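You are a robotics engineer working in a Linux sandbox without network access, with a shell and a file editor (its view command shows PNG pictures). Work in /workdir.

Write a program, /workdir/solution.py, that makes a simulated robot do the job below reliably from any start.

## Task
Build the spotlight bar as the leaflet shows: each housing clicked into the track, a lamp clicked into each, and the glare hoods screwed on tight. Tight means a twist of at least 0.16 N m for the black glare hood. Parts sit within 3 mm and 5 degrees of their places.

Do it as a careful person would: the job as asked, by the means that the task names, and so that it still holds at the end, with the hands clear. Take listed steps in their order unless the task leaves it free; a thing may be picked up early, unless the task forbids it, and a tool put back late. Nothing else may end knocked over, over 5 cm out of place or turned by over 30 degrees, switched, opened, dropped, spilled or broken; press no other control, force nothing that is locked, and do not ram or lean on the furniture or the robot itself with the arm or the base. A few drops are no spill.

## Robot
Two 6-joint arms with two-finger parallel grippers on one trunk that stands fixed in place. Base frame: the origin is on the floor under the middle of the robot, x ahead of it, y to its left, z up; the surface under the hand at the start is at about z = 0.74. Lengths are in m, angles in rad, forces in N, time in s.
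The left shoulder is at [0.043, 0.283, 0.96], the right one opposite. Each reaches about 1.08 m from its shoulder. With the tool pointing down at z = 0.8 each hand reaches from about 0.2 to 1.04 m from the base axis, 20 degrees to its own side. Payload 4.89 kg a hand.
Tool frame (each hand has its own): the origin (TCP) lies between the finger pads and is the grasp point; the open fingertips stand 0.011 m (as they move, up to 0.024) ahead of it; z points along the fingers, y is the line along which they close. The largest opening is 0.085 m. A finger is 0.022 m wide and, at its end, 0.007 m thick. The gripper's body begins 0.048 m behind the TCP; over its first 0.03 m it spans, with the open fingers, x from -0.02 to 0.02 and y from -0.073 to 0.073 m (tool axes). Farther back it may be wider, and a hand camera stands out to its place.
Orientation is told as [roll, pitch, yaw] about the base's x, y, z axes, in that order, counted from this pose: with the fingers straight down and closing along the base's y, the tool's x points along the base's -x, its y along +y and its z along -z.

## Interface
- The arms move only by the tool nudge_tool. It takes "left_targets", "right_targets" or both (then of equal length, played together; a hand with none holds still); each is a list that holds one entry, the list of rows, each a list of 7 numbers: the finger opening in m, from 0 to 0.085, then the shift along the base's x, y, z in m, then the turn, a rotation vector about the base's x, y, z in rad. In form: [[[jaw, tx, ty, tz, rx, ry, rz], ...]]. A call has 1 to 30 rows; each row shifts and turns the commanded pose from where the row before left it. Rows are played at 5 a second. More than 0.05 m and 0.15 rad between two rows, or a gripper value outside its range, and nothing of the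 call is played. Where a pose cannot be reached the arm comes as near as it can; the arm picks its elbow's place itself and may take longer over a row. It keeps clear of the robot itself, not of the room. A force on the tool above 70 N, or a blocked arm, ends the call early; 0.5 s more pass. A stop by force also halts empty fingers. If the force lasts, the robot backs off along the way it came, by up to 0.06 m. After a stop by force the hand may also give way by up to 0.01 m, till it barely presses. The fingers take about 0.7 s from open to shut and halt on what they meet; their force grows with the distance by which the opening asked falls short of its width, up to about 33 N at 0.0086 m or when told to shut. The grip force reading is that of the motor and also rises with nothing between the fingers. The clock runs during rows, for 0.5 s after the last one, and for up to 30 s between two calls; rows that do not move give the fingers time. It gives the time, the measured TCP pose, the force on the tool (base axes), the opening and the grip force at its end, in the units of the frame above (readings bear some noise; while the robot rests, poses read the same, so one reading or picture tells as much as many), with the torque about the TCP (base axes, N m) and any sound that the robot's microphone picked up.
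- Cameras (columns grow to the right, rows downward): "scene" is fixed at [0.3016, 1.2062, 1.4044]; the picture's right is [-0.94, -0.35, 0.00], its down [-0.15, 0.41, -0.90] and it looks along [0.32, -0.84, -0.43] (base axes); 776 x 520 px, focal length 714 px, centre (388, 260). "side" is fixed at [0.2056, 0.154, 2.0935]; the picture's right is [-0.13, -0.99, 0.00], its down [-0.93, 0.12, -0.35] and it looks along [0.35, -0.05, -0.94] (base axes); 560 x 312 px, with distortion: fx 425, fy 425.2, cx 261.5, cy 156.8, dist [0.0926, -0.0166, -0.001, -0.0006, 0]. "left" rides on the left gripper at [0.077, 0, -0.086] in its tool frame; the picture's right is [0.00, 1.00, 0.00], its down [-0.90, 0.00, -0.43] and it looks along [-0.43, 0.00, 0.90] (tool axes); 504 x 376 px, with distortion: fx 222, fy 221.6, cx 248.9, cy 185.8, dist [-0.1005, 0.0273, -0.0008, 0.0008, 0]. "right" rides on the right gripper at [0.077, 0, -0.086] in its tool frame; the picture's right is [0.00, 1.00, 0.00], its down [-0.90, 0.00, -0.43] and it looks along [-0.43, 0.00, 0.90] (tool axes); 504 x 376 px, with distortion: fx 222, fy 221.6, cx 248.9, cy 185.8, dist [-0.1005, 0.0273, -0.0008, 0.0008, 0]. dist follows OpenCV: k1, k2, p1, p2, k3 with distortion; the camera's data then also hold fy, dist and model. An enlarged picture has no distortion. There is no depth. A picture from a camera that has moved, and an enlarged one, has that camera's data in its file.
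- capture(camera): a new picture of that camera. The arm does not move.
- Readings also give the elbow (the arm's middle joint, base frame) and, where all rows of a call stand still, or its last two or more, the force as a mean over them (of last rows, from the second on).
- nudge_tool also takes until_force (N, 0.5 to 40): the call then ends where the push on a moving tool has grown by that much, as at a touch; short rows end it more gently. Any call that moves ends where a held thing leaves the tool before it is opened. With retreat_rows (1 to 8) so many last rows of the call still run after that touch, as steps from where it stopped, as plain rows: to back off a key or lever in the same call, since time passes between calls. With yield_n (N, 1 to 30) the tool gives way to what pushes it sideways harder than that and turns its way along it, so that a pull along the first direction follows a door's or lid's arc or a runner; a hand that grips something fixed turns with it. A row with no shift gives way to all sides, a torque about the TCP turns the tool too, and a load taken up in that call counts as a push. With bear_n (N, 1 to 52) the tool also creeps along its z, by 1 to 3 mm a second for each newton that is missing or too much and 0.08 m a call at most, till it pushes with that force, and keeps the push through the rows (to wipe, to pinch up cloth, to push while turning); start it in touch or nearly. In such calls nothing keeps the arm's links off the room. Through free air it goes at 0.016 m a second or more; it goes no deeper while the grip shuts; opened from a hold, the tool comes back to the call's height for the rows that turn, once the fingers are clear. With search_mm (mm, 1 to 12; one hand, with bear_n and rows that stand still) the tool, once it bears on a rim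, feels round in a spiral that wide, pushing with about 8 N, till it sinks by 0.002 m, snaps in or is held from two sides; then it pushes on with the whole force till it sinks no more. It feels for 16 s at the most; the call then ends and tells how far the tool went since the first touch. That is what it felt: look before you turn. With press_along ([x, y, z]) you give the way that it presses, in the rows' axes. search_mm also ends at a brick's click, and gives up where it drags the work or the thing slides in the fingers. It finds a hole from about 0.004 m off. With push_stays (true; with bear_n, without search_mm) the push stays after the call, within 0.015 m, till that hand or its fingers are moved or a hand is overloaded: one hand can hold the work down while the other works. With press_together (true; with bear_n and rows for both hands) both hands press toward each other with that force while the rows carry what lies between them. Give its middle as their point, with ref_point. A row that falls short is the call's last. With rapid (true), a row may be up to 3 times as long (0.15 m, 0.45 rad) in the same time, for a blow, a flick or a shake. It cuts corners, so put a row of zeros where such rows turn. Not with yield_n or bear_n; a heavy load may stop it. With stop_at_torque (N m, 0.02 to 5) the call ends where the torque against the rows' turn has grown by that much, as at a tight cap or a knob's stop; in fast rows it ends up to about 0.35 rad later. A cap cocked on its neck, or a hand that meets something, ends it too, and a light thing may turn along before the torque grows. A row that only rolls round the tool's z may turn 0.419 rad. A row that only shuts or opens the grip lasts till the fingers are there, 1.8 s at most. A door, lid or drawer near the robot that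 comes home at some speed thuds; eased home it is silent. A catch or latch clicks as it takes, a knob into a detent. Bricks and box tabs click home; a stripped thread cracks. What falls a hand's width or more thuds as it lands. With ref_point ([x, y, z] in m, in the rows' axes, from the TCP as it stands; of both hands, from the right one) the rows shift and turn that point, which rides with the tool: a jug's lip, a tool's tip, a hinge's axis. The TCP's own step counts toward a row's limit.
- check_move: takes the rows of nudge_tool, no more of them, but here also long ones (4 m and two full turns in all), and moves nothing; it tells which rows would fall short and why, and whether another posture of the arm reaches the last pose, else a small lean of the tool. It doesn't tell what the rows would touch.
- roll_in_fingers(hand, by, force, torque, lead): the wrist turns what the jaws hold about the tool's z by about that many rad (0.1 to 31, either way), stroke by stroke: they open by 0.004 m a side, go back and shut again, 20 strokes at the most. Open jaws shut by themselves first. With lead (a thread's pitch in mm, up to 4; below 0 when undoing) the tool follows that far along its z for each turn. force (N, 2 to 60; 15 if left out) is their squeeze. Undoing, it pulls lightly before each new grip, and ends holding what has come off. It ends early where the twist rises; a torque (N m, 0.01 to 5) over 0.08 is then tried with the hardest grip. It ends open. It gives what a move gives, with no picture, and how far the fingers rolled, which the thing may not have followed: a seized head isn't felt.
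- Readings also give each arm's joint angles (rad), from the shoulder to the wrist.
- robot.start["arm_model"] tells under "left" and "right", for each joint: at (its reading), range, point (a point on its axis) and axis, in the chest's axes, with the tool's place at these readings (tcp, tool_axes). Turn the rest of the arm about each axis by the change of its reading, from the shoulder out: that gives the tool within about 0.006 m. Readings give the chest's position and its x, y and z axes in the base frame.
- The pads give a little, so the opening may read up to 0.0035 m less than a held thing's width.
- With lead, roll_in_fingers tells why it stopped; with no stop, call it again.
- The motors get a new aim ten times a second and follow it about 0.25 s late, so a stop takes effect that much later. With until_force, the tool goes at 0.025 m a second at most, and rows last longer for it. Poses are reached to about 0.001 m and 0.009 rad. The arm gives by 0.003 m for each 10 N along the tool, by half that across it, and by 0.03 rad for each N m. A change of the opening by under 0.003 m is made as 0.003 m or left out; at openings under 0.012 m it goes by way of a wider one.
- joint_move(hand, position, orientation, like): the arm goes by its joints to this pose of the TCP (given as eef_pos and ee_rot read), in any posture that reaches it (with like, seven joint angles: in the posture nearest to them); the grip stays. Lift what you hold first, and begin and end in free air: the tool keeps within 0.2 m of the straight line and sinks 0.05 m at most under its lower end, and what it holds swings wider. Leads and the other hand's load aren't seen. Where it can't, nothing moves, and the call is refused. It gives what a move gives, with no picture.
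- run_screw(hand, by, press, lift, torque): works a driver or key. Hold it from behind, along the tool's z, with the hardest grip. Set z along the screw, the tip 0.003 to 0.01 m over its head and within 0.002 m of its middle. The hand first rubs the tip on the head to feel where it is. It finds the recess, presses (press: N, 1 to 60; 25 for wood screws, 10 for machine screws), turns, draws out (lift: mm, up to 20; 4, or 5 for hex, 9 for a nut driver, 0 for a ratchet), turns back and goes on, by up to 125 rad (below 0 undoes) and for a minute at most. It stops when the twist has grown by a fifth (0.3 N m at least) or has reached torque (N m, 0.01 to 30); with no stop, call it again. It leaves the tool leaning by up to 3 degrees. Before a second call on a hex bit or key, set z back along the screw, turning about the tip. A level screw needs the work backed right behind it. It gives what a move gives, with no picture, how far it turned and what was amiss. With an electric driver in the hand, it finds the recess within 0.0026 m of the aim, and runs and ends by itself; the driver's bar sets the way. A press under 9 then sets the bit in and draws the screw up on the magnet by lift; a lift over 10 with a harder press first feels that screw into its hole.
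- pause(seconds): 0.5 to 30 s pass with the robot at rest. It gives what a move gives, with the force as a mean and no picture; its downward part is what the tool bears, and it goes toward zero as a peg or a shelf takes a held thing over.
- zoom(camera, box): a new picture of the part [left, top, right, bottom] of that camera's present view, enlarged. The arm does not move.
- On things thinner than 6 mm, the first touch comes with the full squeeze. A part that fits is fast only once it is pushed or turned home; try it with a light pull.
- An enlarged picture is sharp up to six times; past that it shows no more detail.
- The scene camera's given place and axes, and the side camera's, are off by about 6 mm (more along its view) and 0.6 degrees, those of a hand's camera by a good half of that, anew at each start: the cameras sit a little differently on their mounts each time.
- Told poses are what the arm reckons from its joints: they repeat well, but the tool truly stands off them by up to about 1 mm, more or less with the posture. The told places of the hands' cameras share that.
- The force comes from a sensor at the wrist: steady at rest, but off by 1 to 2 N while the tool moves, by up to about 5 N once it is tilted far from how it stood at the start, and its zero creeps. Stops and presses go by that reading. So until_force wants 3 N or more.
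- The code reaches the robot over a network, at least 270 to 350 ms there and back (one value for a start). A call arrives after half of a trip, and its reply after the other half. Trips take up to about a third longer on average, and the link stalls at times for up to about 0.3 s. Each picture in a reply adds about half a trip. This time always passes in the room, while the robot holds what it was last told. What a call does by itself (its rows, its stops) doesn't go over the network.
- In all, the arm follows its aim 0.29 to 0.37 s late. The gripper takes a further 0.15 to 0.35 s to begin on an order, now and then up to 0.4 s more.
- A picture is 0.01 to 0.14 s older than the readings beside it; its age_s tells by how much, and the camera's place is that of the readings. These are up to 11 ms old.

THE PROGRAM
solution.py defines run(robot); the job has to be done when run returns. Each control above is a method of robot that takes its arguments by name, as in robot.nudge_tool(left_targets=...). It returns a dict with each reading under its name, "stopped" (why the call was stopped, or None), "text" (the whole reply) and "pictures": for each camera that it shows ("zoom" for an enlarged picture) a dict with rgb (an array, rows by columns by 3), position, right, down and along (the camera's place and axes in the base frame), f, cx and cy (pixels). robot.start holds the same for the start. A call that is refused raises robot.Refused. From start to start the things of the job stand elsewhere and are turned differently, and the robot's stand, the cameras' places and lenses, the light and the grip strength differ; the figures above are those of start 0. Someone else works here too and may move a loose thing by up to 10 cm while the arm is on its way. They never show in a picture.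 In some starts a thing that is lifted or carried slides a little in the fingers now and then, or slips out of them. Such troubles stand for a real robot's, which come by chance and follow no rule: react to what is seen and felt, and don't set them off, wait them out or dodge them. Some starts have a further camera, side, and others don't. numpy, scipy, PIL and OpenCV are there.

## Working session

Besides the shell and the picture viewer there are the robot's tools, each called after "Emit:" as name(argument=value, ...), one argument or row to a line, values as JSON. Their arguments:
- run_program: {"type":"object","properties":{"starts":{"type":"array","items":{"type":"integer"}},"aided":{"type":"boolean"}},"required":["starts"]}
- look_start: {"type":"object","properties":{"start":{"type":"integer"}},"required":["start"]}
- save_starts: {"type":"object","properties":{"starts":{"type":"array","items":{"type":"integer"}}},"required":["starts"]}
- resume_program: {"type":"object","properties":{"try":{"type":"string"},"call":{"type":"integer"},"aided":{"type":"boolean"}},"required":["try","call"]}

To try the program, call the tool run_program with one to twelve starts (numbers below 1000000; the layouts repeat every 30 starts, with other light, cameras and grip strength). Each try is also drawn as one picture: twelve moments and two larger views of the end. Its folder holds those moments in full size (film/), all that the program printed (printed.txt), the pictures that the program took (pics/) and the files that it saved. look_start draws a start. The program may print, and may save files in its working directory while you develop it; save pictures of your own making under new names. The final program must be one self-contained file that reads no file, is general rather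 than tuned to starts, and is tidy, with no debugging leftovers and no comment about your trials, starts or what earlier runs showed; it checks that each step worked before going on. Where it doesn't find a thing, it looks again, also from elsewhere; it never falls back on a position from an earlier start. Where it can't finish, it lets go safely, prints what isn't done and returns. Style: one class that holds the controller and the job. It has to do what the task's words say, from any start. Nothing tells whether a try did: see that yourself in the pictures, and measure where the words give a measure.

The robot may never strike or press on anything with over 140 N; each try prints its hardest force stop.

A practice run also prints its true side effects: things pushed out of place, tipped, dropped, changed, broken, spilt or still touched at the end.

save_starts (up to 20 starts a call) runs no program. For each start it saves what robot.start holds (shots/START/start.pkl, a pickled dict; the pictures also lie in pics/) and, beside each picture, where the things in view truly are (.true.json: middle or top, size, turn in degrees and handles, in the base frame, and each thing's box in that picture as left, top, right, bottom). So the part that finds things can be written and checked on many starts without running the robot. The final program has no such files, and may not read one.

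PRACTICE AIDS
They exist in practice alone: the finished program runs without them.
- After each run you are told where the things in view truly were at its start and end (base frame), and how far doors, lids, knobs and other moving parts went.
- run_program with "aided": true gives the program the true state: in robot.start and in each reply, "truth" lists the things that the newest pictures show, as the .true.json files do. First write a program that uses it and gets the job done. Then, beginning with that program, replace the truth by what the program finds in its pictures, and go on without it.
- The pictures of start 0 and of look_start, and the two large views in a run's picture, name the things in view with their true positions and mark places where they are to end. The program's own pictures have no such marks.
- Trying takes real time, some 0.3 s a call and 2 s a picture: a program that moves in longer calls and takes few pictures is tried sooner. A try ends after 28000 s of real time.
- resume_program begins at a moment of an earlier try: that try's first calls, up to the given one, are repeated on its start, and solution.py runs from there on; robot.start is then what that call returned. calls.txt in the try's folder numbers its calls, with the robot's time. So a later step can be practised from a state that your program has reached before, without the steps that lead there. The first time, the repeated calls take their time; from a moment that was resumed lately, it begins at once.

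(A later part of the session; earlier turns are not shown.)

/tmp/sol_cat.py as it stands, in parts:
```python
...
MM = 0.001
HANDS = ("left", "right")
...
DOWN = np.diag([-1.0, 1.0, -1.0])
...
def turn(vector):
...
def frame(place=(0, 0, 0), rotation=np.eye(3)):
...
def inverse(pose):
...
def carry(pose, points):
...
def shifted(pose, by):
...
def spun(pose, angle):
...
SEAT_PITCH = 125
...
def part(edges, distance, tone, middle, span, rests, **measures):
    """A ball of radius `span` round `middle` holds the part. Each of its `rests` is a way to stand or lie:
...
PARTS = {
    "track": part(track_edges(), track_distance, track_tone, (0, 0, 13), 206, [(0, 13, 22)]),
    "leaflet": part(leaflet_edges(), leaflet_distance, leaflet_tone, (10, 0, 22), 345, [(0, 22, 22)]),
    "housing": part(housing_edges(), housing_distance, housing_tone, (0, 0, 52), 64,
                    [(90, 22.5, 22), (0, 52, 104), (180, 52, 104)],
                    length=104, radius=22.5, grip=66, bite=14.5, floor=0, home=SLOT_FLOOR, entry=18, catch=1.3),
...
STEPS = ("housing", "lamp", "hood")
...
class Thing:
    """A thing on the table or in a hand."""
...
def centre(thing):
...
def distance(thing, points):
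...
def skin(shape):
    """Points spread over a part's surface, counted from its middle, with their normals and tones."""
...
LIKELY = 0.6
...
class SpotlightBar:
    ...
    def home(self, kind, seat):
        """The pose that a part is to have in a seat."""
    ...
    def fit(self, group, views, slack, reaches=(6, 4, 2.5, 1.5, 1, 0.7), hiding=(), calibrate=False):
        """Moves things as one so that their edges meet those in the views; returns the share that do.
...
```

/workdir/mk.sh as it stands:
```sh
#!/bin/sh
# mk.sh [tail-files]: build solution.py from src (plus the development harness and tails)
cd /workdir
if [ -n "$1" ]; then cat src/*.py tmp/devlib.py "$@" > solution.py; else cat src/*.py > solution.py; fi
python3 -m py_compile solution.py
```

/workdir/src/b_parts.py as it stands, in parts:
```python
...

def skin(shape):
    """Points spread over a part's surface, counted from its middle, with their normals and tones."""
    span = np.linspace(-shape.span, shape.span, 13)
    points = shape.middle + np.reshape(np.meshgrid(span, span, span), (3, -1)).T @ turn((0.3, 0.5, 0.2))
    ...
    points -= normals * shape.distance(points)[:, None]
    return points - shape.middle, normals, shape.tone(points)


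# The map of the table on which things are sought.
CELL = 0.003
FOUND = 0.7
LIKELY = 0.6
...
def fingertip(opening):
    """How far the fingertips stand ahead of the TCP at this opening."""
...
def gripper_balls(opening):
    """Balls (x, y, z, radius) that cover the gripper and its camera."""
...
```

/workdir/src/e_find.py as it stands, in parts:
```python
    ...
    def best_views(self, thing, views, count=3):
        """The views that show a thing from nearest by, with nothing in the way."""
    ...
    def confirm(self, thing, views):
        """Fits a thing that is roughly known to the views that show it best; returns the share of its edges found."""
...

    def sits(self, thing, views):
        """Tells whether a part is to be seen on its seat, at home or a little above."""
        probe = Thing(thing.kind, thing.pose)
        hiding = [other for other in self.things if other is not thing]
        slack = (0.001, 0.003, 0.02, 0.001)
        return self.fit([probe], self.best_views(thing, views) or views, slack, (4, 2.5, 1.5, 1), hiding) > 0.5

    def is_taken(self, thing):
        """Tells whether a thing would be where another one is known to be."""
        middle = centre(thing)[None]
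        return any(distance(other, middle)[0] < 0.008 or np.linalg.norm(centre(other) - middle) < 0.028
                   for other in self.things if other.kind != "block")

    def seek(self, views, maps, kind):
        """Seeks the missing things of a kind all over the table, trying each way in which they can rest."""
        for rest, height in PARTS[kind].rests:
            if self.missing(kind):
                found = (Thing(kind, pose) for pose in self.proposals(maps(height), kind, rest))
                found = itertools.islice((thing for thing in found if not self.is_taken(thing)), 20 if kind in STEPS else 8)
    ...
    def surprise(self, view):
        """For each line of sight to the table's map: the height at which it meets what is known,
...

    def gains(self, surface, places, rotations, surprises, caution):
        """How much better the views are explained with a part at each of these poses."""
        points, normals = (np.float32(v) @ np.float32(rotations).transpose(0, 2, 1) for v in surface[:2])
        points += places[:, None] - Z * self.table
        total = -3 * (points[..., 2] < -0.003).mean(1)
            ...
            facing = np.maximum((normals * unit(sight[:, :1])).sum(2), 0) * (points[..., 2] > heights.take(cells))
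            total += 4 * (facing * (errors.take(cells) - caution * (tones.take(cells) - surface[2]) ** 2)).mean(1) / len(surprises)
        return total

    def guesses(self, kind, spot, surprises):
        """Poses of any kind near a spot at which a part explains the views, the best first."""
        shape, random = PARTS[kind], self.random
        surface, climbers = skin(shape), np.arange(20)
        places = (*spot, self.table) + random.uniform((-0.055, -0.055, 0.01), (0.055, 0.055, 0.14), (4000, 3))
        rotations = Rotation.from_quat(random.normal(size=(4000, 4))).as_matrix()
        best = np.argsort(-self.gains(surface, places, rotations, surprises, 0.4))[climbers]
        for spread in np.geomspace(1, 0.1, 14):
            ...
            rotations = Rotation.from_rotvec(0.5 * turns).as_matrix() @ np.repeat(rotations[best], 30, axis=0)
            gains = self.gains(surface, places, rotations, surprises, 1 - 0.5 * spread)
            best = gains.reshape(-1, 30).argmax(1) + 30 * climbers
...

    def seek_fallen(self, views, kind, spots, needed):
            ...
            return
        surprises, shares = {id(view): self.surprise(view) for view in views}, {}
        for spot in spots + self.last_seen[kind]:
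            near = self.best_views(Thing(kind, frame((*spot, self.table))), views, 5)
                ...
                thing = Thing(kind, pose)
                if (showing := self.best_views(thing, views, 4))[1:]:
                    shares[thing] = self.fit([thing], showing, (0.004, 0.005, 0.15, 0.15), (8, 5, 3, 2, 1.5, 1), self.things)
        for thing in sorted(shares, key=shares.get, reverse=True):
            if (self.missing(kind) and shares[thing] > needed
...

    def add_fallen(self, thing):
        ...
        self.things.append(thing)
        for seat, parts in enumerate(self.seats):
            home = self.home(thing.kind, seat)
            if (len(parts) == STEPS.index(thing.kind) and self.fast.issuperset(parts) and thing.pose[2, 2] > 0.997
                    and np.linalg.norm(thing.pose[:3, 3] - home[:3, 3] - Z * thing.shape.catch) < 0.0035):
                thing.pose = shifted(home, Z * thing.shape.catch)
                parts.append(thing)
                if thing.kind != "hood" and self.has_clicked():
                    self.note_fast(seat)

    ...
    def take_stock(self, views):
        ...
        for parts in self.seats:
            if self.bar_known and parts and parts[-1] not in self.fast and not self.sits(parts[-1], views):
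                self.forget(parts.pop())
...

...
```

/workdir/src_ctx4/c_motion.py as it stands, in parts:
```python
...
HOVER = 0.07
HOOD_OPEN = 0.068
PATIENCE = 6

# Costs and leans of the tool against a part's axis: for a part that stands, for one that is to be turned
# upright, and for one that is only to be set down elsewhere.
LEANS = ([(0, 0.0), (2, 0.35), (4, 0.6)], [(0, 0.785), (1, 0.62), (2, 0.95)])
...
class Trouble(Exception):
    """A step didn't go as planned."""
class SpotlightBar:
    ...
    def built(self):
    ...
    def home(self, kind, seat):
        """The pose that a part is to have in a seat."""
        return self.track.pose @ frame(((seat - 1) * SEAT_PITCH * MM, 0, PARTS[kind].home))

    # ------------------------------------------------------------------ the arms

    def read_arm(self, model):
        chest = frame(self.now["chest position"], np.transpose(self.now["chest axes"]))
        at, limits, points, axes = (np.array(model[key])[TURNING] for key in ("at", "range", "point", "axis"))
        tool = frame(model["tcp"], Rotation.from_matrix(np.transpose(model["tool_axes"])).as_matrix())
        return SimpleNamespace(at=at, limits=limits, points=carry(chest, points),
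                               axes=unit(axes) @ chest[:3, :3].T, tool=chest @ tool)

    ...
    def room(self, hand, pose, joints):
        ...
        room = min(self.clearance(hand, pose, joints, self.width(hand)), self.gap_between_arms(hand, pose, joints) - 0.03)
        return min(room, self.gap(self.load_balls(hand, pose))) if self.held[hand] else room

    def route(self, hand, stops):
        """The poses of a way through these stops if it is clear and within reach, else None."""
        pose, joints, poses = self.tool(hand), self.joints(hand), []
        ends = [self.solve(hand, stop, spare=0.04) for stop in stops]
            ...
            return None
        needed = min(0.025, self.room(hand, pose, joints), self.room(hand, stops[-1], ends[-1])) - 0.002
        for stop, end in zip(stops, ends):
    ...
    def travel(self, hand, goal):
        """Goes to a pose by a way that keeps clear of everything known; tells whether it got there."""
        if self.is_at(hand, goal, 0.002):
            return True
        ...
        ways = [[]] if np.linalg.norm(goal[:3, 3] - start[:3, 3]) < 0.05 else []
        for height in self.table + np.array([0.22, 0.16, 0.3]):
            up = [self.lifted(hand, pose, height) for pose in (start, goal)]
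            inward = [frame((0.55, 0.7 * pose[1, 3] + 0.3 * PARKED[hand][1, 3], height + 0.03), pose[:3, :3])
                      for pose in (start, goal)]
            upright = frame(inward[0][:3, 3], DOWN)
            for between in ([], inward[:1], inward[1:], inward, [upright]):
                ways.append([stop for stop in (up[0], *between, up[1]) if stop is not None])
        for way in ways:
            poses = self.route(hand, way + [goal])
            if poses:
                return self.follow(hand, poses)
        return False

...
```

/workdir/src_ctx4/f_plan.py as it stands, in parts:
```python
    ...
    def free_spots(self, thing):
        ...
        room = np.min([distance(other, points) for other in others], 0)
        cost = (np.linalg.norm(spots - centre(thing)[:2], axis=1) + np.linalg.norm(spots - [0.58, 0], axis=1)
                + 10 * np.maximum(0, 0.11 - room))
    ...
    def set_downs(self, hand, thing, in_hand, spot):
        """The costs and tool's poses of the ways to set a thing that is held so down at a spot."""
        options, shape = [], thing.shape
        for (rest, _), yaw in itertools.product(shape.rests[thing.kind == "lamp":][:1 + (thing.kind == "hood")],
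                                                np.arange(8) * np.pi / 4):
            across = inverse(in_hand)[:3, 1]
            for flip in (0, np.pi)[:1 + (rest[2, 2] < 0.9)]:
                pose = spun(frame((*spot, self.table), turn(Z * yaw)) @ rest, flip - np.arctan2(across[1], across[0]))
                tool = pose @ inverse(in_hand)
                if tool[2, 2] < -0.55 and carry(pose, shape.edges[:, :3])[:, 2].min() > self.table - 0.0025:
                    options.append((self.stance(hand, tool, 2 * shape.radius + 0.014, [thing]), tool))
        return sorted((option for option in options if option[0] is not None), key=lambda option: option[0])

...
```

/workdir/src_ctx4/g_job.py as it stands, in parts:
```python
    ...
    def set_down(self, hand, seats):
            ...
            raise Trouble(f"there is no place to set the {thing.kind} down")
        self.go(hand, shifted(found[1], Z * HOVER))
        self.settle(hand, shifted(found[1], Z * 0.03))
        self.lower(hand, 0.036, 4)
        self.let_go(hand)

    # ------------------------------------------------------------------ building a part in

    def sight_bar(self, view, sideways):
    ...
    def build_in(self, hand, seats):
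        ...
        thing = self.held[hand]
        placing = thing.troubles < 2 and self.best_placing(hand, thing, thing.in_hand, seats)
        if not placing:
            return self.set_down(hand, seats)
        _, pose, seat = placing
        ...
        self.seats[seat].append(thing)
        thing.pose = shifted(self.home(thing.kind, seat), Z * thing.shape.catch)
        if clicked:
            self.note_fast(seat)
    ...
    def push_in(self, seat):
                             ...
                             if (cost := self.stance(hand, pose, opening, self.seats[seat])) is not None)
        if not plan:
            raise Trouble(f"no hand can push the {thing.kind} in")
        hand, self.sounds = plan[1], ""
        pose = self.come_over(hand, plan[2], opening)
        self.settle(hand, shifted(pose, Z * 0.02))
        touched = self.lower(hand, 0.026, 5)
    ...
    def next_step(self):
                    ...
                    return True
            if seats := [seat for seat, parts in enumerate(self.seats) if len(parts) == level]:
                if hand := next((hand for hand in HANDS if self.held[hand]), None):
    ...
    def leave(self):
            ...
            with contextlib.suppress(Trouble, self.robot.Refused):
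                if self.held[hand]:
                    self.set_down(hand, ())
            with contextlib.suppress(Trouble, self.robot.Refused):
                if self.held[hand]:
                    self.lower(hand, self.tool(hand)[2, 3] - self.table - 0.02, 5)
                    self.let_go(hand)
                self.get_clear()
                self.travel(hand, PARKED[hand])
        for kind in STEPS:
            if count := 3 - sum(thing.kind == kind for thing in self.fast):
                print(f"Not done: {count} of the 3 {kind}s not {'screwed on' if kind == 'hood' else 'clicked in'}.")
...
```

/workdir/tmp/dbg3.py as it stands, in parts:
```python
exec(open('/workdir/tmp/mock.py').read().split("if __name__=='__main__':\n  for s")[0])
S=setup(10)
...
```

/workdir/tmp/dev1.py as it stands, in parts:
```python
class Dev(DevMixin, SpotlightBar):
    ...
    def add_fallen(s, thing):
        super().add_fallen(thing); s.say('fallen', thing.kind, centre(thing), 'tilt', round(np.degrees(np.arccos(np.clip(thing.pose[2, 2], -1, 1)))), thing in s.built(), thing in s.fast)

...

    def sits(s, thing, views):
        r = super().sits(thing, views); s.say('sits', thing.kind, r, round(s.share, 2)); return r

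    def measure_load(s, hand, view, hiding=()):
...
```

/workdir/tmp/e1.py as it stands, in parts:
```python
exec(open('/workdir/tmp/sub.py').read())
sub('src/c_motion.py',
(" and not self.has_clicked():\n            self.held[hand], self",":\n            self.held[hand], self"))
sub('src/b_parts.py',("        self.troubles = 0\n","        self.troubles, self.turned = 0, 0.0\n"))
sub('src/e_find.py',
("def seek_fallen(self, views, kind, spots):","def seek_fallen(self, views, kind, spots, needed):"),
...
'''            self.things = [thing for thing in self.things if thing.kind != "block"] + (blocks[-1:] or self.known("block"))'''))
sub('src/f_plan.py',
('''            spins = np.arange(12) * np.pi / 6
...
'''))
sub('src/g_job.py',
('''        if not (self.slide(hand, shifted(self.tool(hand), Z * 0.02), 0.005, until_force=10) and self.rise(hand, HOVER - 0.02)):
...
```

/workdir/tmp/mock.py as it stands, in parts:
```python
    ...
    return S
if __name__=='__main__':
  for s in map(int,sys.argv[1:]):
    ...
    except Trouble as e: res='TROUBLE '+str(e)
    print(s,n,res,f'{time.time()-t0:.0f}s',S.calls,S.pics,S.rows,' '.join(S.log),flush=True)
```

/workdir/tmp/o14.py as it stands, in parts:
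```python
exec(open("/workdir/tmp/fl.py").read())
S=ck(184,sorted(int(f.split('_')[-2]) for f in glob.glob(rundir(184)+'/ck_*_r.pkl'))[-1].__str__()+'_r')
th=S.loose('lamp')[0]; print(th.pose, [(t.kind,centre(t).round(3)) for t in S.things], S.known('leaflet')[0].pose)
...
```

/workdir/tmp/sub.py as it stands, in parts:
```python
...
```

```bash
cd /workdir && cat > tmp/o18.py <<'E'
exec(open("/workdir/tmp/fl.py").read())
def ag(S,th,V,hid):
    sh=S.best_views(th,V,4)
    s=[S.fit([Thing(th.kind,th.pose)],[v],(0.001,0.001,0.01,0.005),(3,2,1.5,1),hid) for v in sh]
    j=S.fit([Thing(th.kind,th.pose)],sh[:3] or V,(0.001, 0.003, 0.02, 0.001), (4, 2.5, 1.5, 1),hid)
    return f'{np.mean(sorted(s)[-2:]):.2f}/{j:.2f}'
def test(S,V,name):
    S.confirm(S.track,V); out=[]
    for seat,parts in enumerate(S.seats):
        o=[]
        for lv in (len(parts)-1,len(parts)):
            if 0<=lv<3:
                k=STEPS[lv]; th=Thing(k,shifted(S.home(k,seat),Z*PARTS[k].catch*(lv==len(parts))))
                keep=S.things; S.things=[t for t in keep if t not in parts[lv:]]
                o.append(f"{k[:3]}{'+' if lv<len(parts) else '?'}{ag(S,th,V,S.things)}"); S.things=keep
        out.append(' '.join(o))
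    print(name,' | '.join(out),flush=True)
for r in (151,160,173,184):
    fs=sorted(int(f.split('ck_s')[1][:-4]) for f in glob.glob(rundir(r)+'/ck_s*.pkl'))
    for n in fs[2:10]:
        S=ck(r,f's{n}'); test(S,S.views,(r,n))
for r in (122,125,129,132,136,138,139,147):
    S=ck(r,'end'); test(S,S.views[:8],r)
E
python3 tmp/o18.py
```

```text
(151, 71) hou?0.99/0.74 | hou?0.33/0.24 | hou?0.26/0.25
(151, 112) hou+0.98/0.72 lam?0.33/0.23 | hou?0.86/0.75 | hou?0.30/0.23
(151, 133) hou+0.98/0.72 lam?0.38/0.24 | hou?0.88/0.73 | hou?0.31/0.28
(151, 154) hou+0.96/0.72 lam?0.32/0.20 | hou?0.88/0.72 | hou?0.31/0.22
(151, 175) hou+0.98/0.72 lam?0.33/0.24 | hou?0.88/0.73 | hou?0.29/0.24
(151, 196) hou+0.97/0.72 lam?0.34/0.12 | hou?0.85/0.74 | hou?0.29/0.21
(160, 68) hou?0.24/0.27 | hou?0.27/0.25 | hou?0.20/0.16
(160, 94) hou?0.17/0.13 | hou?0.21/0.25 | hou?0.32/0.19
(160, 124) hou?0.21/0.20 | hou?0.23/0.23 | hou?0.24/0.18
(160, 173) hou+0.85/0.69 lam?0.24/0.39 | hou?0.25/0.25 | hou?0.86/0.76
(160, 203) hou+0.82/0.69 lam?0.33/0.42 | hou?0.27/0.24 | hou?0.87/0.78
(160, 224) hou+0.81/0.67 lam?0.25/0.42 | hou?0.22/0.21 | hou?0.85/0.75
(160, 254) hou+0.86/0.77 lam?0.34/0.38 | hou?0.24/0.26 | hou?0.86/0.75
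(160, 275) hou+0.80/0.68 lam?0.23/0.42 | hou?0.24/0.24 | hou?0.84/0.74
(173, 70) hou?0.22/0.26 | hou?0.21/0.24 | hou?0.19/0.17
(173, 95) hou?0.23/0.24 | hou?0.23/0.26 | hou?0.21/0.26
(173, 125) hou?0.22/0.18 | hou?0.21/0.23 | hou?0.19/0.18
(173, 153) hou?0.20/0.23 | hou?0.92/0.84 | hou?0.21/0.23
(173, 183) hou?0.20/0.22 | hou+0.95/0.94 lam?0.28/0.26 | hou?0.21/0.20
(173, 215) hou?0.27/0.24 | hou+0.87/0.86 lam?0.31/0.21 | hou?0.25/0.20
(173, 245) hou?0.26/0.21 | hou+0.99/0.95 lam?0.31/0.25 | hou?0.21/0.21
(173, 270) hou?0.25/0.24 | hou+0.88/0.83 lam?0.33/0.21 | hou?0.25/0.24
(184, 73) hou?0.22/0.24 | hou?0.23/0.19 | hou?0.95/0.76
(184, 103) hou?0.30/0.29 | hou?0.26/0.20 | hou+0.88/0.78 lam?0.33/0.28
(184, 137) hou?0.24/0.21 | hou?0.92/0.80 | hou+0.91/0.76 lam?0.21/0.16
(184, 167) hou?0.32/0.33 | hou+0.88/0.74 lam?0.37/0.21 | hou+0.86/0.76 lam?0.37/0.27
(184, 248) lam+0.87/0.79 hoo?0.40/0.36 | hou+0.92/0.78 lam?0.30/0.26 | lam+0.84/0.83 hoo?0.43/0.43
(184, 278) lam+0.88/0.78 hoo?0.38/0.31 | hou+0.90/0.74 lam?0.41/0.28 | lam+0.90/0.80 hoo?0.42/0.30
(184, 306) lam+0.85/0.76 hoo?0.39/0.36 | hou+0.95/0.74 lam?0.28/0.22 | lam+0.85/0.82 hoo?0.48/0.48
(184, 336) lam+0.91/0.78 hoo?0.35/0.27 | hou+0.91/0.76 lam?0.38/0.24 | lam+0.88/0.80 hoo?0.36/0.32
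122 hou+0.78/0.60 lam?0.92/0.74 | hou+0.71/0.51 lam?0.81/0.75 | hou?0.30/0.27
125 hou?0.27/0.22 | hou?0.90/0.81 | hou?0.35/0.26
129 lam+0.20/0.17 hoo?0.93/0.89 | lam+0.27/0.30 hoo?1.00/1.00 | lam+0.30/0.24 hoo?0.92/0.86
132 hou?0.36/0.33 | hou?0.31/0.25 | hou?0.22/0.17
136 hou?0.48/0.41 | hou?0.39/0.24 | hou?0.28/0.25
138 hou+0.58/0.36 lam?0.08/0.05 | lam+0.34/0.32 hoo?0.96/0.90 | hou?0.37/0.19
139 hou?0.95/0.83 | hou?0.96/0.95 | hou?0.28/0.24
147 hou+0.75/0.63 lam?0.51/0.34 | hou?0.23/0.19 | hou+0.74/0.68 lam?0.89/0.72
```

```bash
cd /workdir && python3 - <<'E'
exec(open('tmp/sub.py').read())
sub('src/e_find.py',
('''    def sits(self, thing, views):
        """Tells whether a part is to be seen on its seat, at home or a little above."""
        probe = Thing(thing.kind, thing.pose)
        hiding = [other for other in self.things if other is not thing]
        slack = (0.001, 0.003, 0.02, 0.001)
        return self.fit([probe], self.best_views(thing, views) or views, slack, (4, 2.5, 1.5, 1), hiding) > 0.5
''','''    def agreement(self, thing, views):
        """The share of a part's edges that are found where they are due, in the two views that show most of them."""
        hiding, slack = [other for other in self.things if other is not thing], (0.001, 0.001, 0.01, 0.005)
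        shares = [self.fit([Thing(thing.kind, thing.pose)], [view], slack, (3, 2, 1.5, 1), hiding)
                  for view in self.best_views(thing, views, 4)]
        return np.mean(sorted([0, 0] + shares)[-2:])
'''),
('''        middle = centre(thing)[None]
        return any(distance(other, middle)[0] < 0.008 or np.linalg.norm(centre(other) - middle) < 0.028
                   for other in self.things if other.kind != "block")
''','''        middle = centre(thing)[None]
        return self.is_sunk(thing) or any(distance(other, middle)[0] < 0.008 or np.linalg.norm(centre(other) - middle) < 0.028
                                          for other in self.things if other.kind != "block")

    def is_sunk(self, thing):
        """Tells whether a thing would reach into the table or the track."""
        points = carry(thing.pose, thing.shape.middle + skin(thing.shape)[0])
        return points[:, 2].min() < self.table - 0.007 or distance(self.track, points).min() < -0.0035
'''),
('''        surprises, shares = {id(view): self.surprise(view) for view in views}, {}
''','''        surprises = {id(view): self.surprise(view) for view in views}
        found = [Thing(kind, self.on_seat(kind, seat)) for seat in self.open_seats(kind)]
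'''),
('''                if (showing := self.best_views(thing, views, 4))[1:]:
                    shares[thing] = self.fit([thing], showing, (0.004, 0.005, 0.15, 0.15), (8, 5, 3, 2, 1.5, 1), self.things)
''','''                showing, slack = self.best_views(thing, views, 4), (0.004, 0.005, 0.15, 0.15)
                if showing[1:] and self.fit([thing], showing, slack, (8, 5, 3, 2, 1.5, 1), self.things) > 0.45:
                    found.append(thing)
        shares = {thing: self.agreement(thing, views) for thing in found if not self.is_sunk(thing)}
'''),
('''        for seat, parts in enumerate(self.seats):
            home = self.home(thing.kind, seat)
            if (len(parts) == STEPS.index(thing.kind) and self.fast.issuperset(parts) and thing.pose[2, 2] > 0.997
                    and np.linalg.norm(thing.pose[:3, 3] - home[:3, 3] - Z * thing.shape.catch) < 0.0035):
                thing.pose = shifted(home, Z * thing.shape.catch)
                parts.append(thing)
''','''        for seat in self.open_seats(thing.kind):
            seated = self.on_seat(thing.kind, seat)
            if thing.pose[2, 2] > 0.997 and np.linalg.norm(thing.pose[:3, 3] - seated[:3, 3]) < 0.0035:
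                thing.pose = seated
                self.seats[seat].append(thing)
'''),
('parts[-1] not in self.fast and not self.sits(parts[-1], views):','parts[-1] not in self.fast and self.agreement(parts[-1], views) < LIKELY:'),
)
sub('src/c_motion.py',
('''        return self.track.pose @ frame(((seat - 1) * SEAT_PITCH * MM, 0, PARTS[kind].home))
''','''        return self.track.pose @ frame(((seat - 1) * SEAT_PITCH * MM, 0, PARTS[kind].home))

    def on_seat(self, kind, seat):
        """The pose of a part that lies loose in a seat."""
        return shifted(self.home(kind, seat), Z * PARTS[kind].catch)

    def open_seats(self, kind):
        """The seats that are ready for a part of this kind."""
        return [seat for seat, parts in enumerate(self.seats) if len(parts) == STEPS.index(kind) and self.fast.issuperset(parts)]
'''),
('''        return min(room, self.gap(self.load_balls(hand, pose))) if self.held[hand] else room

    def route(self, hand, stops):
        """The poses of a way through these stops if it is clear and within reach, else None."""
''','''        if self.held[hand]:
            balls = self.load_balls(hand, pose)
            room = min(room, self.gap(balls), (balls[:, 2] - balls[:, 3]).min() - self.table - 0.015)
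        return room

    def route(self, hand, stops, margin):
        """The poses of a way through these stops if it is clear by this margin and within reach, else None."""
'''),
('needed = min(0.025, self.room','needed = min(margin, self.room'),
('''        """Goes to a pose by a way that keeps clear of everything known; tells whether it got there."""
''','''        """Goes to a pose by a way that keeps clear of everything known, and low if the hand carries a part.
        Tells whether it got there."""
'''),
('''        for height in self.table + np.array([0.22, 0.16, 0.3]):
            up = [self.lifted(hand, pose, height) for pose in (start, goal)]
            inward = [frame((0.55, 0.7 * pose[1, 3] + 0.3 * PARKED[hand][1, 3], height + 0.03), pose[:3, :3])
                      for pose in (start, goal)]
            upright = frame(inward[0][:3, 3], DOWN)
            for between in ([], inward[:1], inward[1:], inward, [upright]):
                ways.append([stop for stop in (up[0], *between, up[1]) if stop is not None])
        for way in ways:
            poses = self.route(hand, way + [goal])
            if poses:
                return self.follow(hand, poses)
''','''        heights = self.table + np.array([0.12, 0.16, 0.22, 0.3] if self.held[hand] else [0.22, 0.16, 0.3])
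        for detour, height in itertools.product(((), (0,), (1,), (0, 1), (2,)), heights):
            up = [self.lifted(hand, pose, height) for pose in (start, goal)]
            inward = [frame((0.55, 0.7 * pose[1, 3] + 0.3 * PARKED[hand][1, 3], height + 0.03), rotation)
                      for pose, rotation in ((start, start[:3, :3]), (goal, goal[:3, :3]), (start, DOWN))]
            ways.append([stop for stop in (up[0], *(inward[i] for i in detour), up[1]) if stop is not None])
        for margin, way in itertools.product((0.025, 0.007), ways):
            if poses := self.route(hand, way + [goal], margin):
                return self.follow(hand, poses)
'''),
('PATIENCE = 6','PATIENCE = 7'),
)
sub('src/f_plan.py',
('''        options, shape = [], thing.shape
        for (rest, _), yaw in itertools.product(shape.rests[thing.kind == "lamp":][:1 + (thing.kind == "hood")],
                                                np.arange(8) * np.pi / 4):
            across = inverse(in_hand)[:3, 1]
            for flip in (0, np.pi)[:1 + (rest[2, 2] < 0.9)]:
                pose = spun(frame((*spot, self.table), turn(Z * yaw)) @ rest, flip - np.arctan2(across[1], across[0]))
                tool = pose @ inverse(in_hand)
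''','''        options, shape, across = [], thing.shape, inverse(in_hand)[:3, 1]
        lying = frame(Z * shape.radius, turn(X * np.pi / 2)) @ frame(-shape.middle)
        rests = [lying, spun(lying, np.pi)] + [frame()] * (thing.kind != "housing")
        for rest, yaw in itertools.product(rests, np.arange(8) * np.pi / 4):
            pose = spun(frame((*spot, self.table), turn(Z * yaw)) @ rest, -np.arctan2(across[1], across[0]))
            tool = pose @ inverse(in_hand)
'''),
('''                if tool[2, 2] < -0.55 and carry(pose, shape.edges[:, :3])[:, 2].min() > self.table - 0.0025:
                    options.append((self.stance(hand, tool, 2 * shape.radius + 0.014, [thing]), tool))
''','''            if tool[2, 2] < -0.55:
                tool[2, 3] += max(0, self.table - carry(pose, shape.edges[:, :3])[:, 2].min())
                options.append((self.stance(hand, tool, 2 * shape.radius + 0.014, [thing]), tool))
'''),
)
sub('src/g_job.py',
('''        self.go(hand, shifted(found[1], Z * HOVER))
        self.settle(hand, shifted(found[1], Z * 0.03))
        self.lower(hand, 0.036, 4)
''','''        self.attempt = hand, found[1]
        self.go(hand, shifted(found[1], Z * HOVER))
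        self.lower(hand, HOVER + 0.006, 5)
'''),
('''        placing = thing.troubles < 2 and self.best_placing(hand, thing, thing.in_hand, seats)
        if not placing:
''','''        if thing.troubles > 1:
            self.set_down(hand, seats)
            return self.get_bearings()
        placing = self.best_placing(hand, thing, thing.in_hand, seats)
        if not placing:
'''),
('thing.pose = shifted(self.home(thing.kind, seat), Z * thing.shape.catch)\n        if clicked','thing.pose = self.on_seat(thing.kind, seat)\n        if clicked'),
('''            if seats := [seat for seat, parts in enumerate(self.seats) if len(parts) == level]:''','''            if seats := self.open_seats(kind):'''),
('''                self.get_clear()
                self.get_bearings()
''','''                self.get_clear()
                if not any(self.held.values()):
                    self.get_bearings()
'''),
)
sub('tmp/dev1.py',('''    def sits(s, thing, views):
        r = super().sits(thing, views); s.say('sits', thing.kind, r, round(s.share, 2)); return r
''','''    def agreement(s, thing, views):
        r = super().agreement(thing, views); thing.agree = round(float(r), 2)
        if thing in s.built(): s.say('sits', thing.kind, round(r, 2))
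        return r
'''),("thing in s.built(), thing in s.fast)","thing in s.built(), thing in s.fast, thing.agree)"))
E
./mk.sh && cat > tmp/o19.py <<'E'
exec(open("/workdir/tmp/fl.py").read())
def plan(S,th):
    seats=[i for i,p in enumerate(S.seats) if len(p)==STEPS.index(th.kind)] or [0]
    t0=time.time(); d=S.direct(th,seats); r=None if d else S.relay(th,seats)
    return ('direct %s %.2f %.1f'%(d[1],d[2],d[0]) if d else 'relay %s %.2f %.1f'%(r[1],r[2],r[0]) if r else 'NONE')+' %.0fs'%(time.time()-t0)
S=ck(184,sorted(int(f.split('_')[-2]) for f in glob.glob(rundir(184)+'/ck_*_r.pkl'))[-1].__str__()+'_r')
th=S.loose('lamp')[0]; print(tilt(th.pose),plan(S,th))
S=ck(173,'251_r'); h='right'; th=S.held[h]; c,pose,seat=S.best_placing(h,th,th.in_hand,[0,2]); S.follow=lambda h,p:print(len(p),max(q[2,3] for q in p)) or True
print(S.travel(h,shifted(pose,Z*(th.shape.entry+HOVER))))
for r in (122,125,129,132,136,138,139,147):
    S=Off.restore(None,f'/workdir/tmp/ck_fall{r}.pkl')
    for k in STEPS:
        for th in S.loose(k):
            z=centre(th)[2]-S.table
            if (k,tilt(th.pose),round(z,2)) not in (('housing',90,0.02),('lamp',0,0.04),('hood',0,0.02)) or distance(S.track,centre(th))<0.06:
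                print(r,k,tilt(th.pose),np.round(carry(inverse(S.track.pose),centre(th))*1000),plan(S,th),flush=True)
E
python3 tmp/o19.py
```

```text
180 relay right 2.36 1.6 1s
18 0.906780290498351
True
122 housing 91 [ -46. -150.   23.] NONE 27s
122 lamp 5 [124.   1.  31.] direct left 0.35 2.0 0s
122 hood 1 [  94. -101.   19.] direct left 0.00 0.0 0s
122 hood 1 [ -32. -288.   20.] direct left 0.00 0.0 0s
122 hood 89 [309. -52.  24.] direct right 0.79 0.0 0s
125 housing 99 [-126.   33.   29.] relay left 1.57 0.0 0s
125 lamp 2 [125.  -0.  31.] direct left 0.00 0.0 0s
125 hood 90 [-161.  -63.   23.] direct right 0.79 2.4 0s
125 hood 71 [  79. -130.   14.] NONE 0s
125 hood 2 [-264. -110.   20.] direct left 0.00 0.0 0s
132 housing 15 [12.  0. 66.] direct right 0.79 0.1 0s
132 housing 85 [-121.   41.   40.] relay left 1.57 0.0 0s
132 housing 75 [-161.  117.   25.] direct left 0.95 5.0 0s
132 lamp 64 [225.  60.  16.] direct right 0.79 0.6 0s
132 lamp 65 [307.  84.  48.] direct right 0.79 0.1 0s
132 lamp 68 [  90. -120.   14.] NONE 0s
132 hood 91 [-221.   55.   24.] relay left 1.57 0.2 1s
132 hood 2 [ 103. -170.   21.] direct left 0.00 0.0 0s
136 housing 90 [119.  78.  24.] direct left 0.79 0.6 0s
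136 housing 12 [ 0. 10. 72.] direct left 0.79 0.3 0s
136 housing 0 [-125.    1.   79.] direct right 0.79 0.1 0s
136 hood 90 [-55. -75.  26.] NONE 13s
136 hood 2 [ 66. -66.  22.] NONE 315s
Still running in the background as job /tmp/bash_jobs.1000/71d4ad72dbc4 (pid 5436).
```

```bash
cd /workdir && kill -- -$(cat /tmp/bash_jobs.1000/71d4ad72dbc4/pid); cat /tmp/bash_jobs.1000/71d4ad72dbc4/stdout | tail -8; cat > tmp/o20.py <<'E'
exec(open("/workdir/tmp/fl.py").read())
ims=[]
for r,loc in ((122,(-46,-150)),(125,(79,-130)),(132,(90,-120)),(136,(-55,-75)),(136,(66,-66))):
    S=Off.restore(None,f'/workdir/tmp/ck_fall{r}.pkl'); V=ck(r,'end').views
    th=min(S.things,key=lambda t:np.linalg.norm(carry(inverse(S.track.pose),centre(t))[:2]*1000-loc))
    v=S.best_views(th,V)[0]; ims.append(crop(S,v,th,drawm(S,v,[th],scale=3),3,200))
    print(r,th.kind,centre(th).round(3),[(o.kind,round(float(distance(o,centre(th))*1000))) for o in S.things if o is not th and distance(o,centre(th))<0.1],S.seats and [len(p) for p in S.seats])
show(ims,3)
E
python3 tmp/o20.py
```

```text
132 lamp 68 [  90. -120.   14.] NONE 0s
132 hood 91 [-221.   55.   24.] relay left 1.57 0.2 1s
132 hood 2 [ 103. -170.   21.] direct left 0.00 0.0 0s
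136 housing 90 [119.  78.  24.] direct left 0.79 0.6 0s
136 housing 12 [ 0. 10. 72.] direct left 0.79 0.3 0s
136 housing 0 [-125.    1.   79.] direct right 0.79 0.1 0s
136 hood 90 [-55. -75.  26.] NONE 13s
136 hood 2 [ 66. -66.  22.] NONE 315s
122 housing [0.619 0.061 0.763] [] [2, 2, 0]
125 hood [ 0.547 -0.136  0.753] [('track', 91), ('housing', -2)] [0, 1, 0]
132 lamp [ 0.64  -0.139  0.754] [('track', 80), ('hood', 28)] [0, 0, 0]
136 hood [ 0.793 -0.009  0.766] [('track', 41), ('leaflet', 89), ('housing', 67), ('housing', 71), ('hood', 97)] [0, 0, 0]
136 hood [0.785 0.112 0.763] [('track', 32), ('housing', 90), ('housing', 63), ('hood', 89)] [0, 0, 0]
```

View /workdir/tmp/m.png

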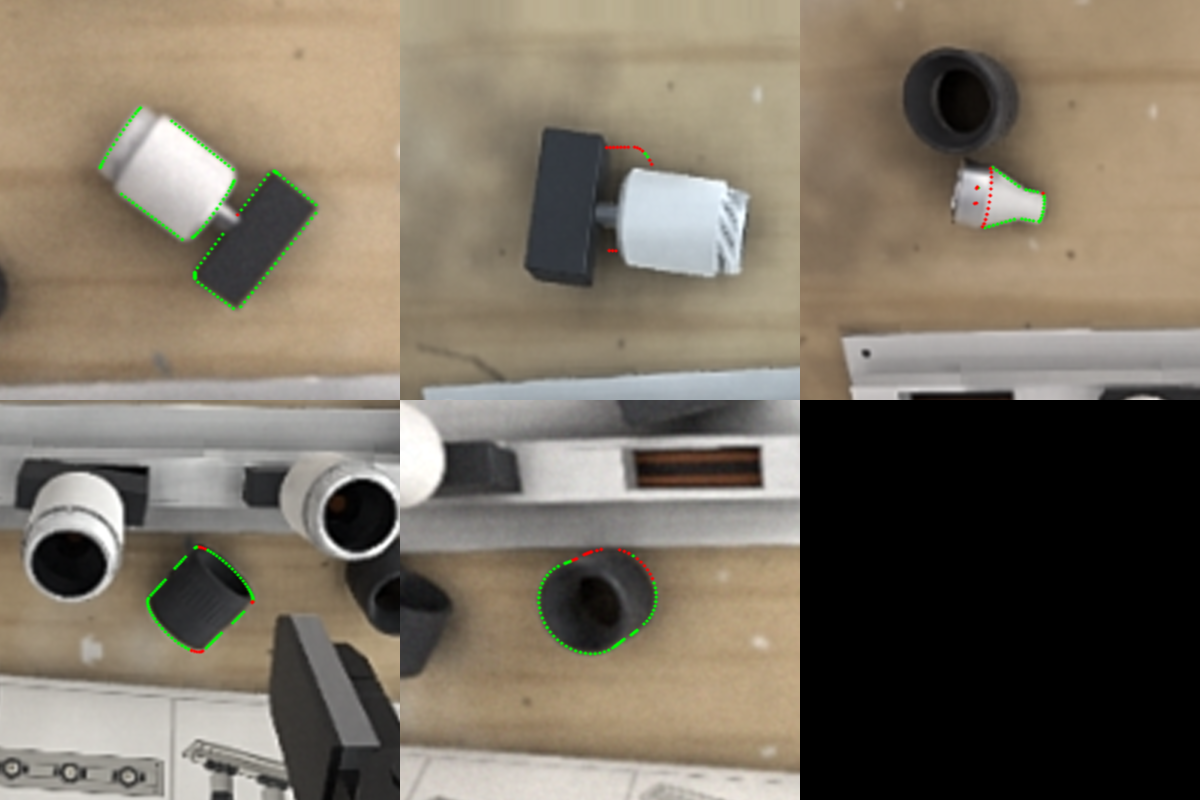

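```bash
cd /workdir && python3 - <<'E'
exec(open('tmp/sub.py').read())
sub('src/b_parts.py',
('''def skin(shape):
    """Points spread over a part's surface, counted from its middle, with their normals and tones."""
    span =''','''@functools.cache
def skin(kind):
    """Points spread over a part's surface, counted from its middle, with their normals and tones."""
    shape = PARTS[kind]
    span ='''),
('''    return points - shape.middle, normals, shape.tone(points)
''','''    return points - shape.middle, normals, shape.tone(points)


def surface(thing):
    return carry(thing.pose, thing.shape.middle + skin(thing.kind)[0])
'''))
sub('src/e_find.py',
('points = carry(thing.pose, thing.shape.middle + skin(thing.shape)[0])','points = surface(thing)'),
('def gains(self, surface, places, rotations, surprises, caution):','def gains(self, kind, places, rotations, surprises, caution):'),
('''        points, normals = (np.float32(v) @ np.float32(rotations).transpose(0, 2, 1) for v in surface[:2])
''','''        *vectors, due = skin(kind)
        points, normals = (np.float32(v) @ np.float32(rotations).transpose(0, 2, 1) for v in vectors)
'''),
('(tones.take(cells) - surface[2]) ** 2','(tones.take(cells) - due) ** 2'),
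('''        shape, random = PARTS[kind], self.random
        surface, climbers = skin(shape), np.arange(20)
''','''        shape, random, climbers = PARTS[kind], self.random, np.arange(20)
'''),
('self.gains(surface, places, rotations, surprises, 0.4)','self.gains(kind, places, rotations, surprises, 0.4)'),
('self.gains(surface, places, rotations, surprises, 1 -','self.gains(kind, places, rotations, surprises, 1 -'),
)
open('src/f_plan.py','a').write('''
    def room_round(self, thing, shift=0.0):
        """How far a thing keeps from the others once it is shifted so."""
        return self.gap(np.pad(surface(thing) + shift, ((0, 0), (0, 1))), [thing])

    def pushes(self, thing, yaw):
        """The costs, hands and first poses of the ways to push a thing in this direction with shut fingers."""
        heading = frame(centre(thing), turn(Z * yaw))
        for height, lean, spin in itertools.product((-0.005, 0.003, 0.011), (0, 0.4, -0.4), np.arange(4) * np.pi / 2):
            rotation, fingers = turn(Y * lean) @ turn(Z * spin) @ DOWN, gripper_balls(SHUT)
            for back in np.arange(0.02, 0.09, 0.004):
                pose = heading @ frame((-back, 0, height), rotation) @ frame(-Z * fingertip(SHUT))
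                if (distance(thing, carry(pose, fingers[:, :3])) - fingers[:, 3]).min() > 0.004:
                    break
            for hand in HANDS:
                costs = (self.stance(hand, shifted(pose, heading[:3, 0] * PUSH * share), SHUT, [thing] * (share > 0))
                         for share in (0, 0.3, 0.6, 1))
                costs = list(itertools.takewhile(lambda cost: cost is not None, costs))
                if len(costs) == 4:
                    yield costs[0] + 100 * height + abs(lean), hand, pose

    def best_push(self, thing):
        """The hand, the first pose and the way of the push that gets a thing most room; or None."""
        options, now = [], self.room_round(thing)
        for yaw in np.arange(16) * np.pi / 8:
            way = turn(Z * yaw) @ X * PUSH
            rooms = [self.room_round(thing, way * share) for share in (0.15, 0.35, 0.6, 0.95)]
            if now > -0.008 and min(rooms) > min(now, 0) - 0.001:
                options.append((0.2 * np.linalg.norm((centre(thing) + way)[:2] - EASY_REACH) - rooms[-1], yaw, way))
        return next(((*push[1:], way) for _, yaw, way in sorted(options, key=lambda option: option[0])
                     if (push := self.cheapest(self.pushes(thing, yaw)))), None)
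''')
sub('src/f_plan.py',('spots - [0.58, 0]','spots - EASY_REACH'))
sub('src/c_motion.py',('HOOD_OPEN = 0.068\n','HOOD_OPEN = 0.068\nSHUT = 0.004\nPUSH = 0.06\nEASY_REACH = np.array([0.58, 0.0])\n'))
sub('src/g_job.py',
('''        if not plan:
            raise Trouble(f"no {kind} can be taken")
''','''        if not plan:
            others = [thing for other in STEPS if other != kind and things for thing in self.loose(other)]
            self.push_free(things + sorted(others, key=self.room_round))
            raise Trouble(f"no {kind} could be taken")
'''),
('''    # ------------------------------------------------------------------ building a part in
''','''    def push_free(self, things):
        """Pushes the first of these things that can be pushed to where there is more room round it."""
        thing, push = next(((thing, push) for thing in things if (push := self.best_push(thing))), (None, None))
        if push:
            hand, pose, way = push
            self.attempt, self.jaw[hand] = (hand, pose), SHUT
            self.make_way(hand)
            self.go(hand, shifted(pose, Z * HOVER))
            self.rest(hand)
            if not self.lower(hand, self.tool(hand)[2, 3] - pose[2, 3], 5):
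                self.slide(hand, shifted(pose, way), 0.004, until_force=6)
                self.slide(hand, shifted(self.tool(hand), -0.1 * way))
            self.forget(thing)

    # ------------------------------------------------------------------ building a part in
'''))
E
./mk.sh && cat > tmp/o21.py <<'E'
exec(open('/workdir/tmp/mock.py').read().split("if __name__=='__main__':")[0])
def tilt(p): return round(float(np.degrees(np.arccos(np.clip(p[2,2],-1,1)))))
kind=sys.argv[1]; lv=STEPS.index(kind)
for s in map(int,sys.argv[2:]):
    S=setup(s); rng=np.random.default_rng(s); n=rng.integers(3); order=rng.permutation(3)
    for l,k in enumerate(STEPS[:lv+1]):
        for seat in order[:3 if l<lv else n]:
            th=S.loose(k)[0]; th.pose=S.home(k,seat); S.seats[seat].append(th); S.fast.add(th)
    th=S.loose(kind)[0]; out=[]; t0=time.time()
    for trial in range(6):
        rest=PARTS[kind].rests[kind!='housing'][0]
        while True:
            side=rng.choice([-1,1]); p=carry(S.track.pose,(rng.uniform(-.2,.2),side*0.13,0.002))
            th.pose=frame(p,turn(Z*rng.uniform(0,6.3)))@rest
            if S.room_round(th)>0.002: break
        way=-side*S.track.pose[:3,1]*0.002
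        for _ in range(rng.choice([60,60,40])):
            if S.room_round(th,way)<-0.0021: break
            th.pose=shifted(th.pose,way)
        seats=S.open_seats(kind); r=''
        for _ in range(3):
            if S.direct(th,seats): r+='d'; break
            if S.relay(th,seats): r+='r'; break
            p=S.best_push(th)
            if not p: r+='X'; break
            r+='p'; th.pose=shifted(th.pose,p[2]*0.9)
        out.append(r)
    print(kind,s,n,out,f'{time.time()-t0:.0f}s',flush=True)
E
export OMP_NUM_THREADS=1 OPENBLAS_NUM_THREADS=1; (timeout 500 python3 tmp/o21.py housing 0 1 2 3 4 5 6 7 10 14 & timeout 250 python3 tmp/o21.py lamp 0 1 2 3 4 5 6 7 10 14; timeout 250 python3 tmp/o21.py hood 0 1 2 3 4 5 6 7 10 14; wait) 2>&1 | sort
```

```text
hood 0 2 ['pd', 'd', 'pd', 'X', 'd', 'X'] 7s
hood 1 1 ['r', 'X', 'pd', 'X', 'pr', 'X'] 20s
hood 10 2 ['X', 'X', 'X', 'X', 'X', 'X'] 10s
hood 14 0 ['d', 'pd', 'pr', 'pd', 'pd', 'X'] 7s
hood 2 2 ['X', 'X', 'pd', 'pd', 'pX', 'X'] 21s
hood 3 2 ['pr', 'X', 'ppp', 'pr', 'pd', 'X'] 22s
hood 4 2 ['pr', 'X', 'pr', 'd', 'pr', 'ppr'] 16s
hood 5 2 ['X', 'X', 'pr', 'X', 'pr', 'd'] 13s
hood 6 1 ['pr', 'pr', 'pr', 'pd', 'X', 'd'] 9s
hood 7 2 ['X', 'pd', 'X', 'pr', 'ppr', 'd'] 10s
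housing 0 2 ['pd', 'd', 'd', 'pd', 'pd', 'd'] 4s
housing 1 1 ['d', 'd', 'r', 'r', 'd', 'd'] 2s
housing 10 2 ['pX', 'pd', 'd', 'pr', 'r', 'd'] 9s
housing 14 0 ['pr', 'r', 'r', 'r', 'ppp', 'r'] 5s
housing 2 2 ['r', 'r', 'd', 'pd', 'ppp', 'pr'] 9s
housing 3 2 ['pr', 'r', 'pd', 'd', 'r', 'd'] 8s
housing 4 2 ['pd', 'pd', 'r', 'pd', 'ppr', 'r'] 13s
housing 5 2 ['pr', 'd', 'r', 'r', 'r', 'd'] 4s
housing 6 1 ['r', 'd', 'pd', 'pd', 'd', 'd'] 3s
housing 7 2 ['pd', 'r', 'pr', 'pr', 'r', 'pd'] 5s
lamp 0 2 ['pr', 'd', 'd', 'X', 'X', 'd'] 9s
lamp 1 1 ['r', 'X', 'pd', 'X', 'X', 'X'] 11s
lamp 10 2 ['X', 'pd', 'd', 'ppd', 'r', 'd'] 6s
lamp 14 0 ['X', 'X', 'ppd', 'ppd', 'X', 'pd'] 11s
lamp 2 2 ['d', 'pr', 'X', 'r', 'X', 'ppp'] 16s
lamp 3 2 ['ppr', 'X', 'd', 'd', 'pd', 'd'] 11s
lamp 4 2 ['pd', 'X', 'X', 'pr', 'X', 'ppr'] 19s
lamp 5 2 ['pr', 'X', 'ppr', 'X', 'ppr', 'd'] 19s
lamp 6 1 ['X', 'ppd', 'pr', 'pr', 'X', 'd'] 18s
lamp 7 2 ['X', 'd', 'pr', 'r', 'r', 'X'] 7s
```

```bash
cd /workdir && python3 - <<'E'
exec(open('tmp/sub.py').read())
sub('src/f_plan.py',
('''        heading = frame(centre(thing), turn(Z * yaw))
        for height, lean, spin in itertools.product((-0.005, 0.003, 0.011), (0, 0.4, -0.4), np.arange(4) * np.pi / 2):
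            rotation, fingers = turn(Y * lean) @ turn(Z * spin) @ DOWN, gripper_balls(SHUT)
''','''        heading, fingers = frame(centre(thing), turn(Z * yaw)), gripper_balls(SHUT)
        leans = 0.5 * np.array([0 * X, X, -X, Y, -Y])
        for height, lean, spin in itertools.product((-0.005, 0.003, 0.011), leans, np.arange(4) * np.pi / 2):
            rotation = turn(lean) @ turn(Z * spin) @ DOWN
'''),('100 * height + abs(lean)','100 * height + np.linalg.norm(lean)'))
E
export OMP_NUM_THREADS=1 OPENBLAS_NUM_THREADS=1; (timeout 500 python3 tmp/o21.py hood 0 1 2 3 4 5 6 7 10 14 & timeout 500 python3 tmp/o21.py lamp 0 1 2 3 4 5 6 7 10 14; wait) 2>&1 | sort
```

```text
hood 0 2 ['pd', 'd', 'pd', 'pr', 'd', 'X'] 9s
hood 1 1 ['r', 'pr', 'pr', 'X', 'ppr', 'pr'] 24s
hood 10 2 ['pr', 'X', 'X', 'X', 'X', 'pr'] 20s
hood 14 0 ['d', 'pd', 'pr', 'pd', 'pd', 'X'] 14s
hood 2 2 ['ppr', 'X', 'pd', 'pd', 'X', 'X'] 32s
hood 3 2 ['pr', 'ppr', 'pr', 'pr', 'pd', 'ppd'] 25s
hood 4 2 ['pd', 'pr', 'pr', 'd', 'pr', 'pr'] 16s
hood 5 2 ['pr', 'pr', 'pr', 'pd', 'pr', 'd'] 19s
hood 6 1 ['pr', 'pr', 'pr', 'pd', 'X', 'd'] 14s
hood 7 2 ['ppp', 'pd', 'ppr', 'pr', 'pr', 'd'] 33s
lamp 0 2 ['pr', 'd', 'd', 'ppd', 'ppr', 'd'] 14s
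lamp 1 1 ['r', 'X', 'pd', 'X', 'ppr', 'ppr'] 27s
lamp 10 2 ['X', 'pd', 'd', 'ppd', 'r', 'd'] 10s
lamp 14 0 ['pr', 'X', 'ppd', 'ppd', 'X', 'pd'] 22s
lamp 2 2 ['d', 'pr', 'ppd', 'r', 'pr', 'ppp'] 16s
lamp 3 2 ['ppr', 'ppp', 'd', 'd', 'pd', 'd'] 17s
lamp 4 2 ['pd', 'X', 'X', 'pr', 'X', 'pr'] 31s
lamp 5 2 ['pr', 'pr', 'pd', 'X', 'pr', 'd'] 22s
lamp 6 1 ['ppr', 'ppr', 'pr', 'pd', 'X', 'd'] 35s
lamp 7 2 ['X', 'd', 'pr', 'r', 'r', 'X'] 13s
```

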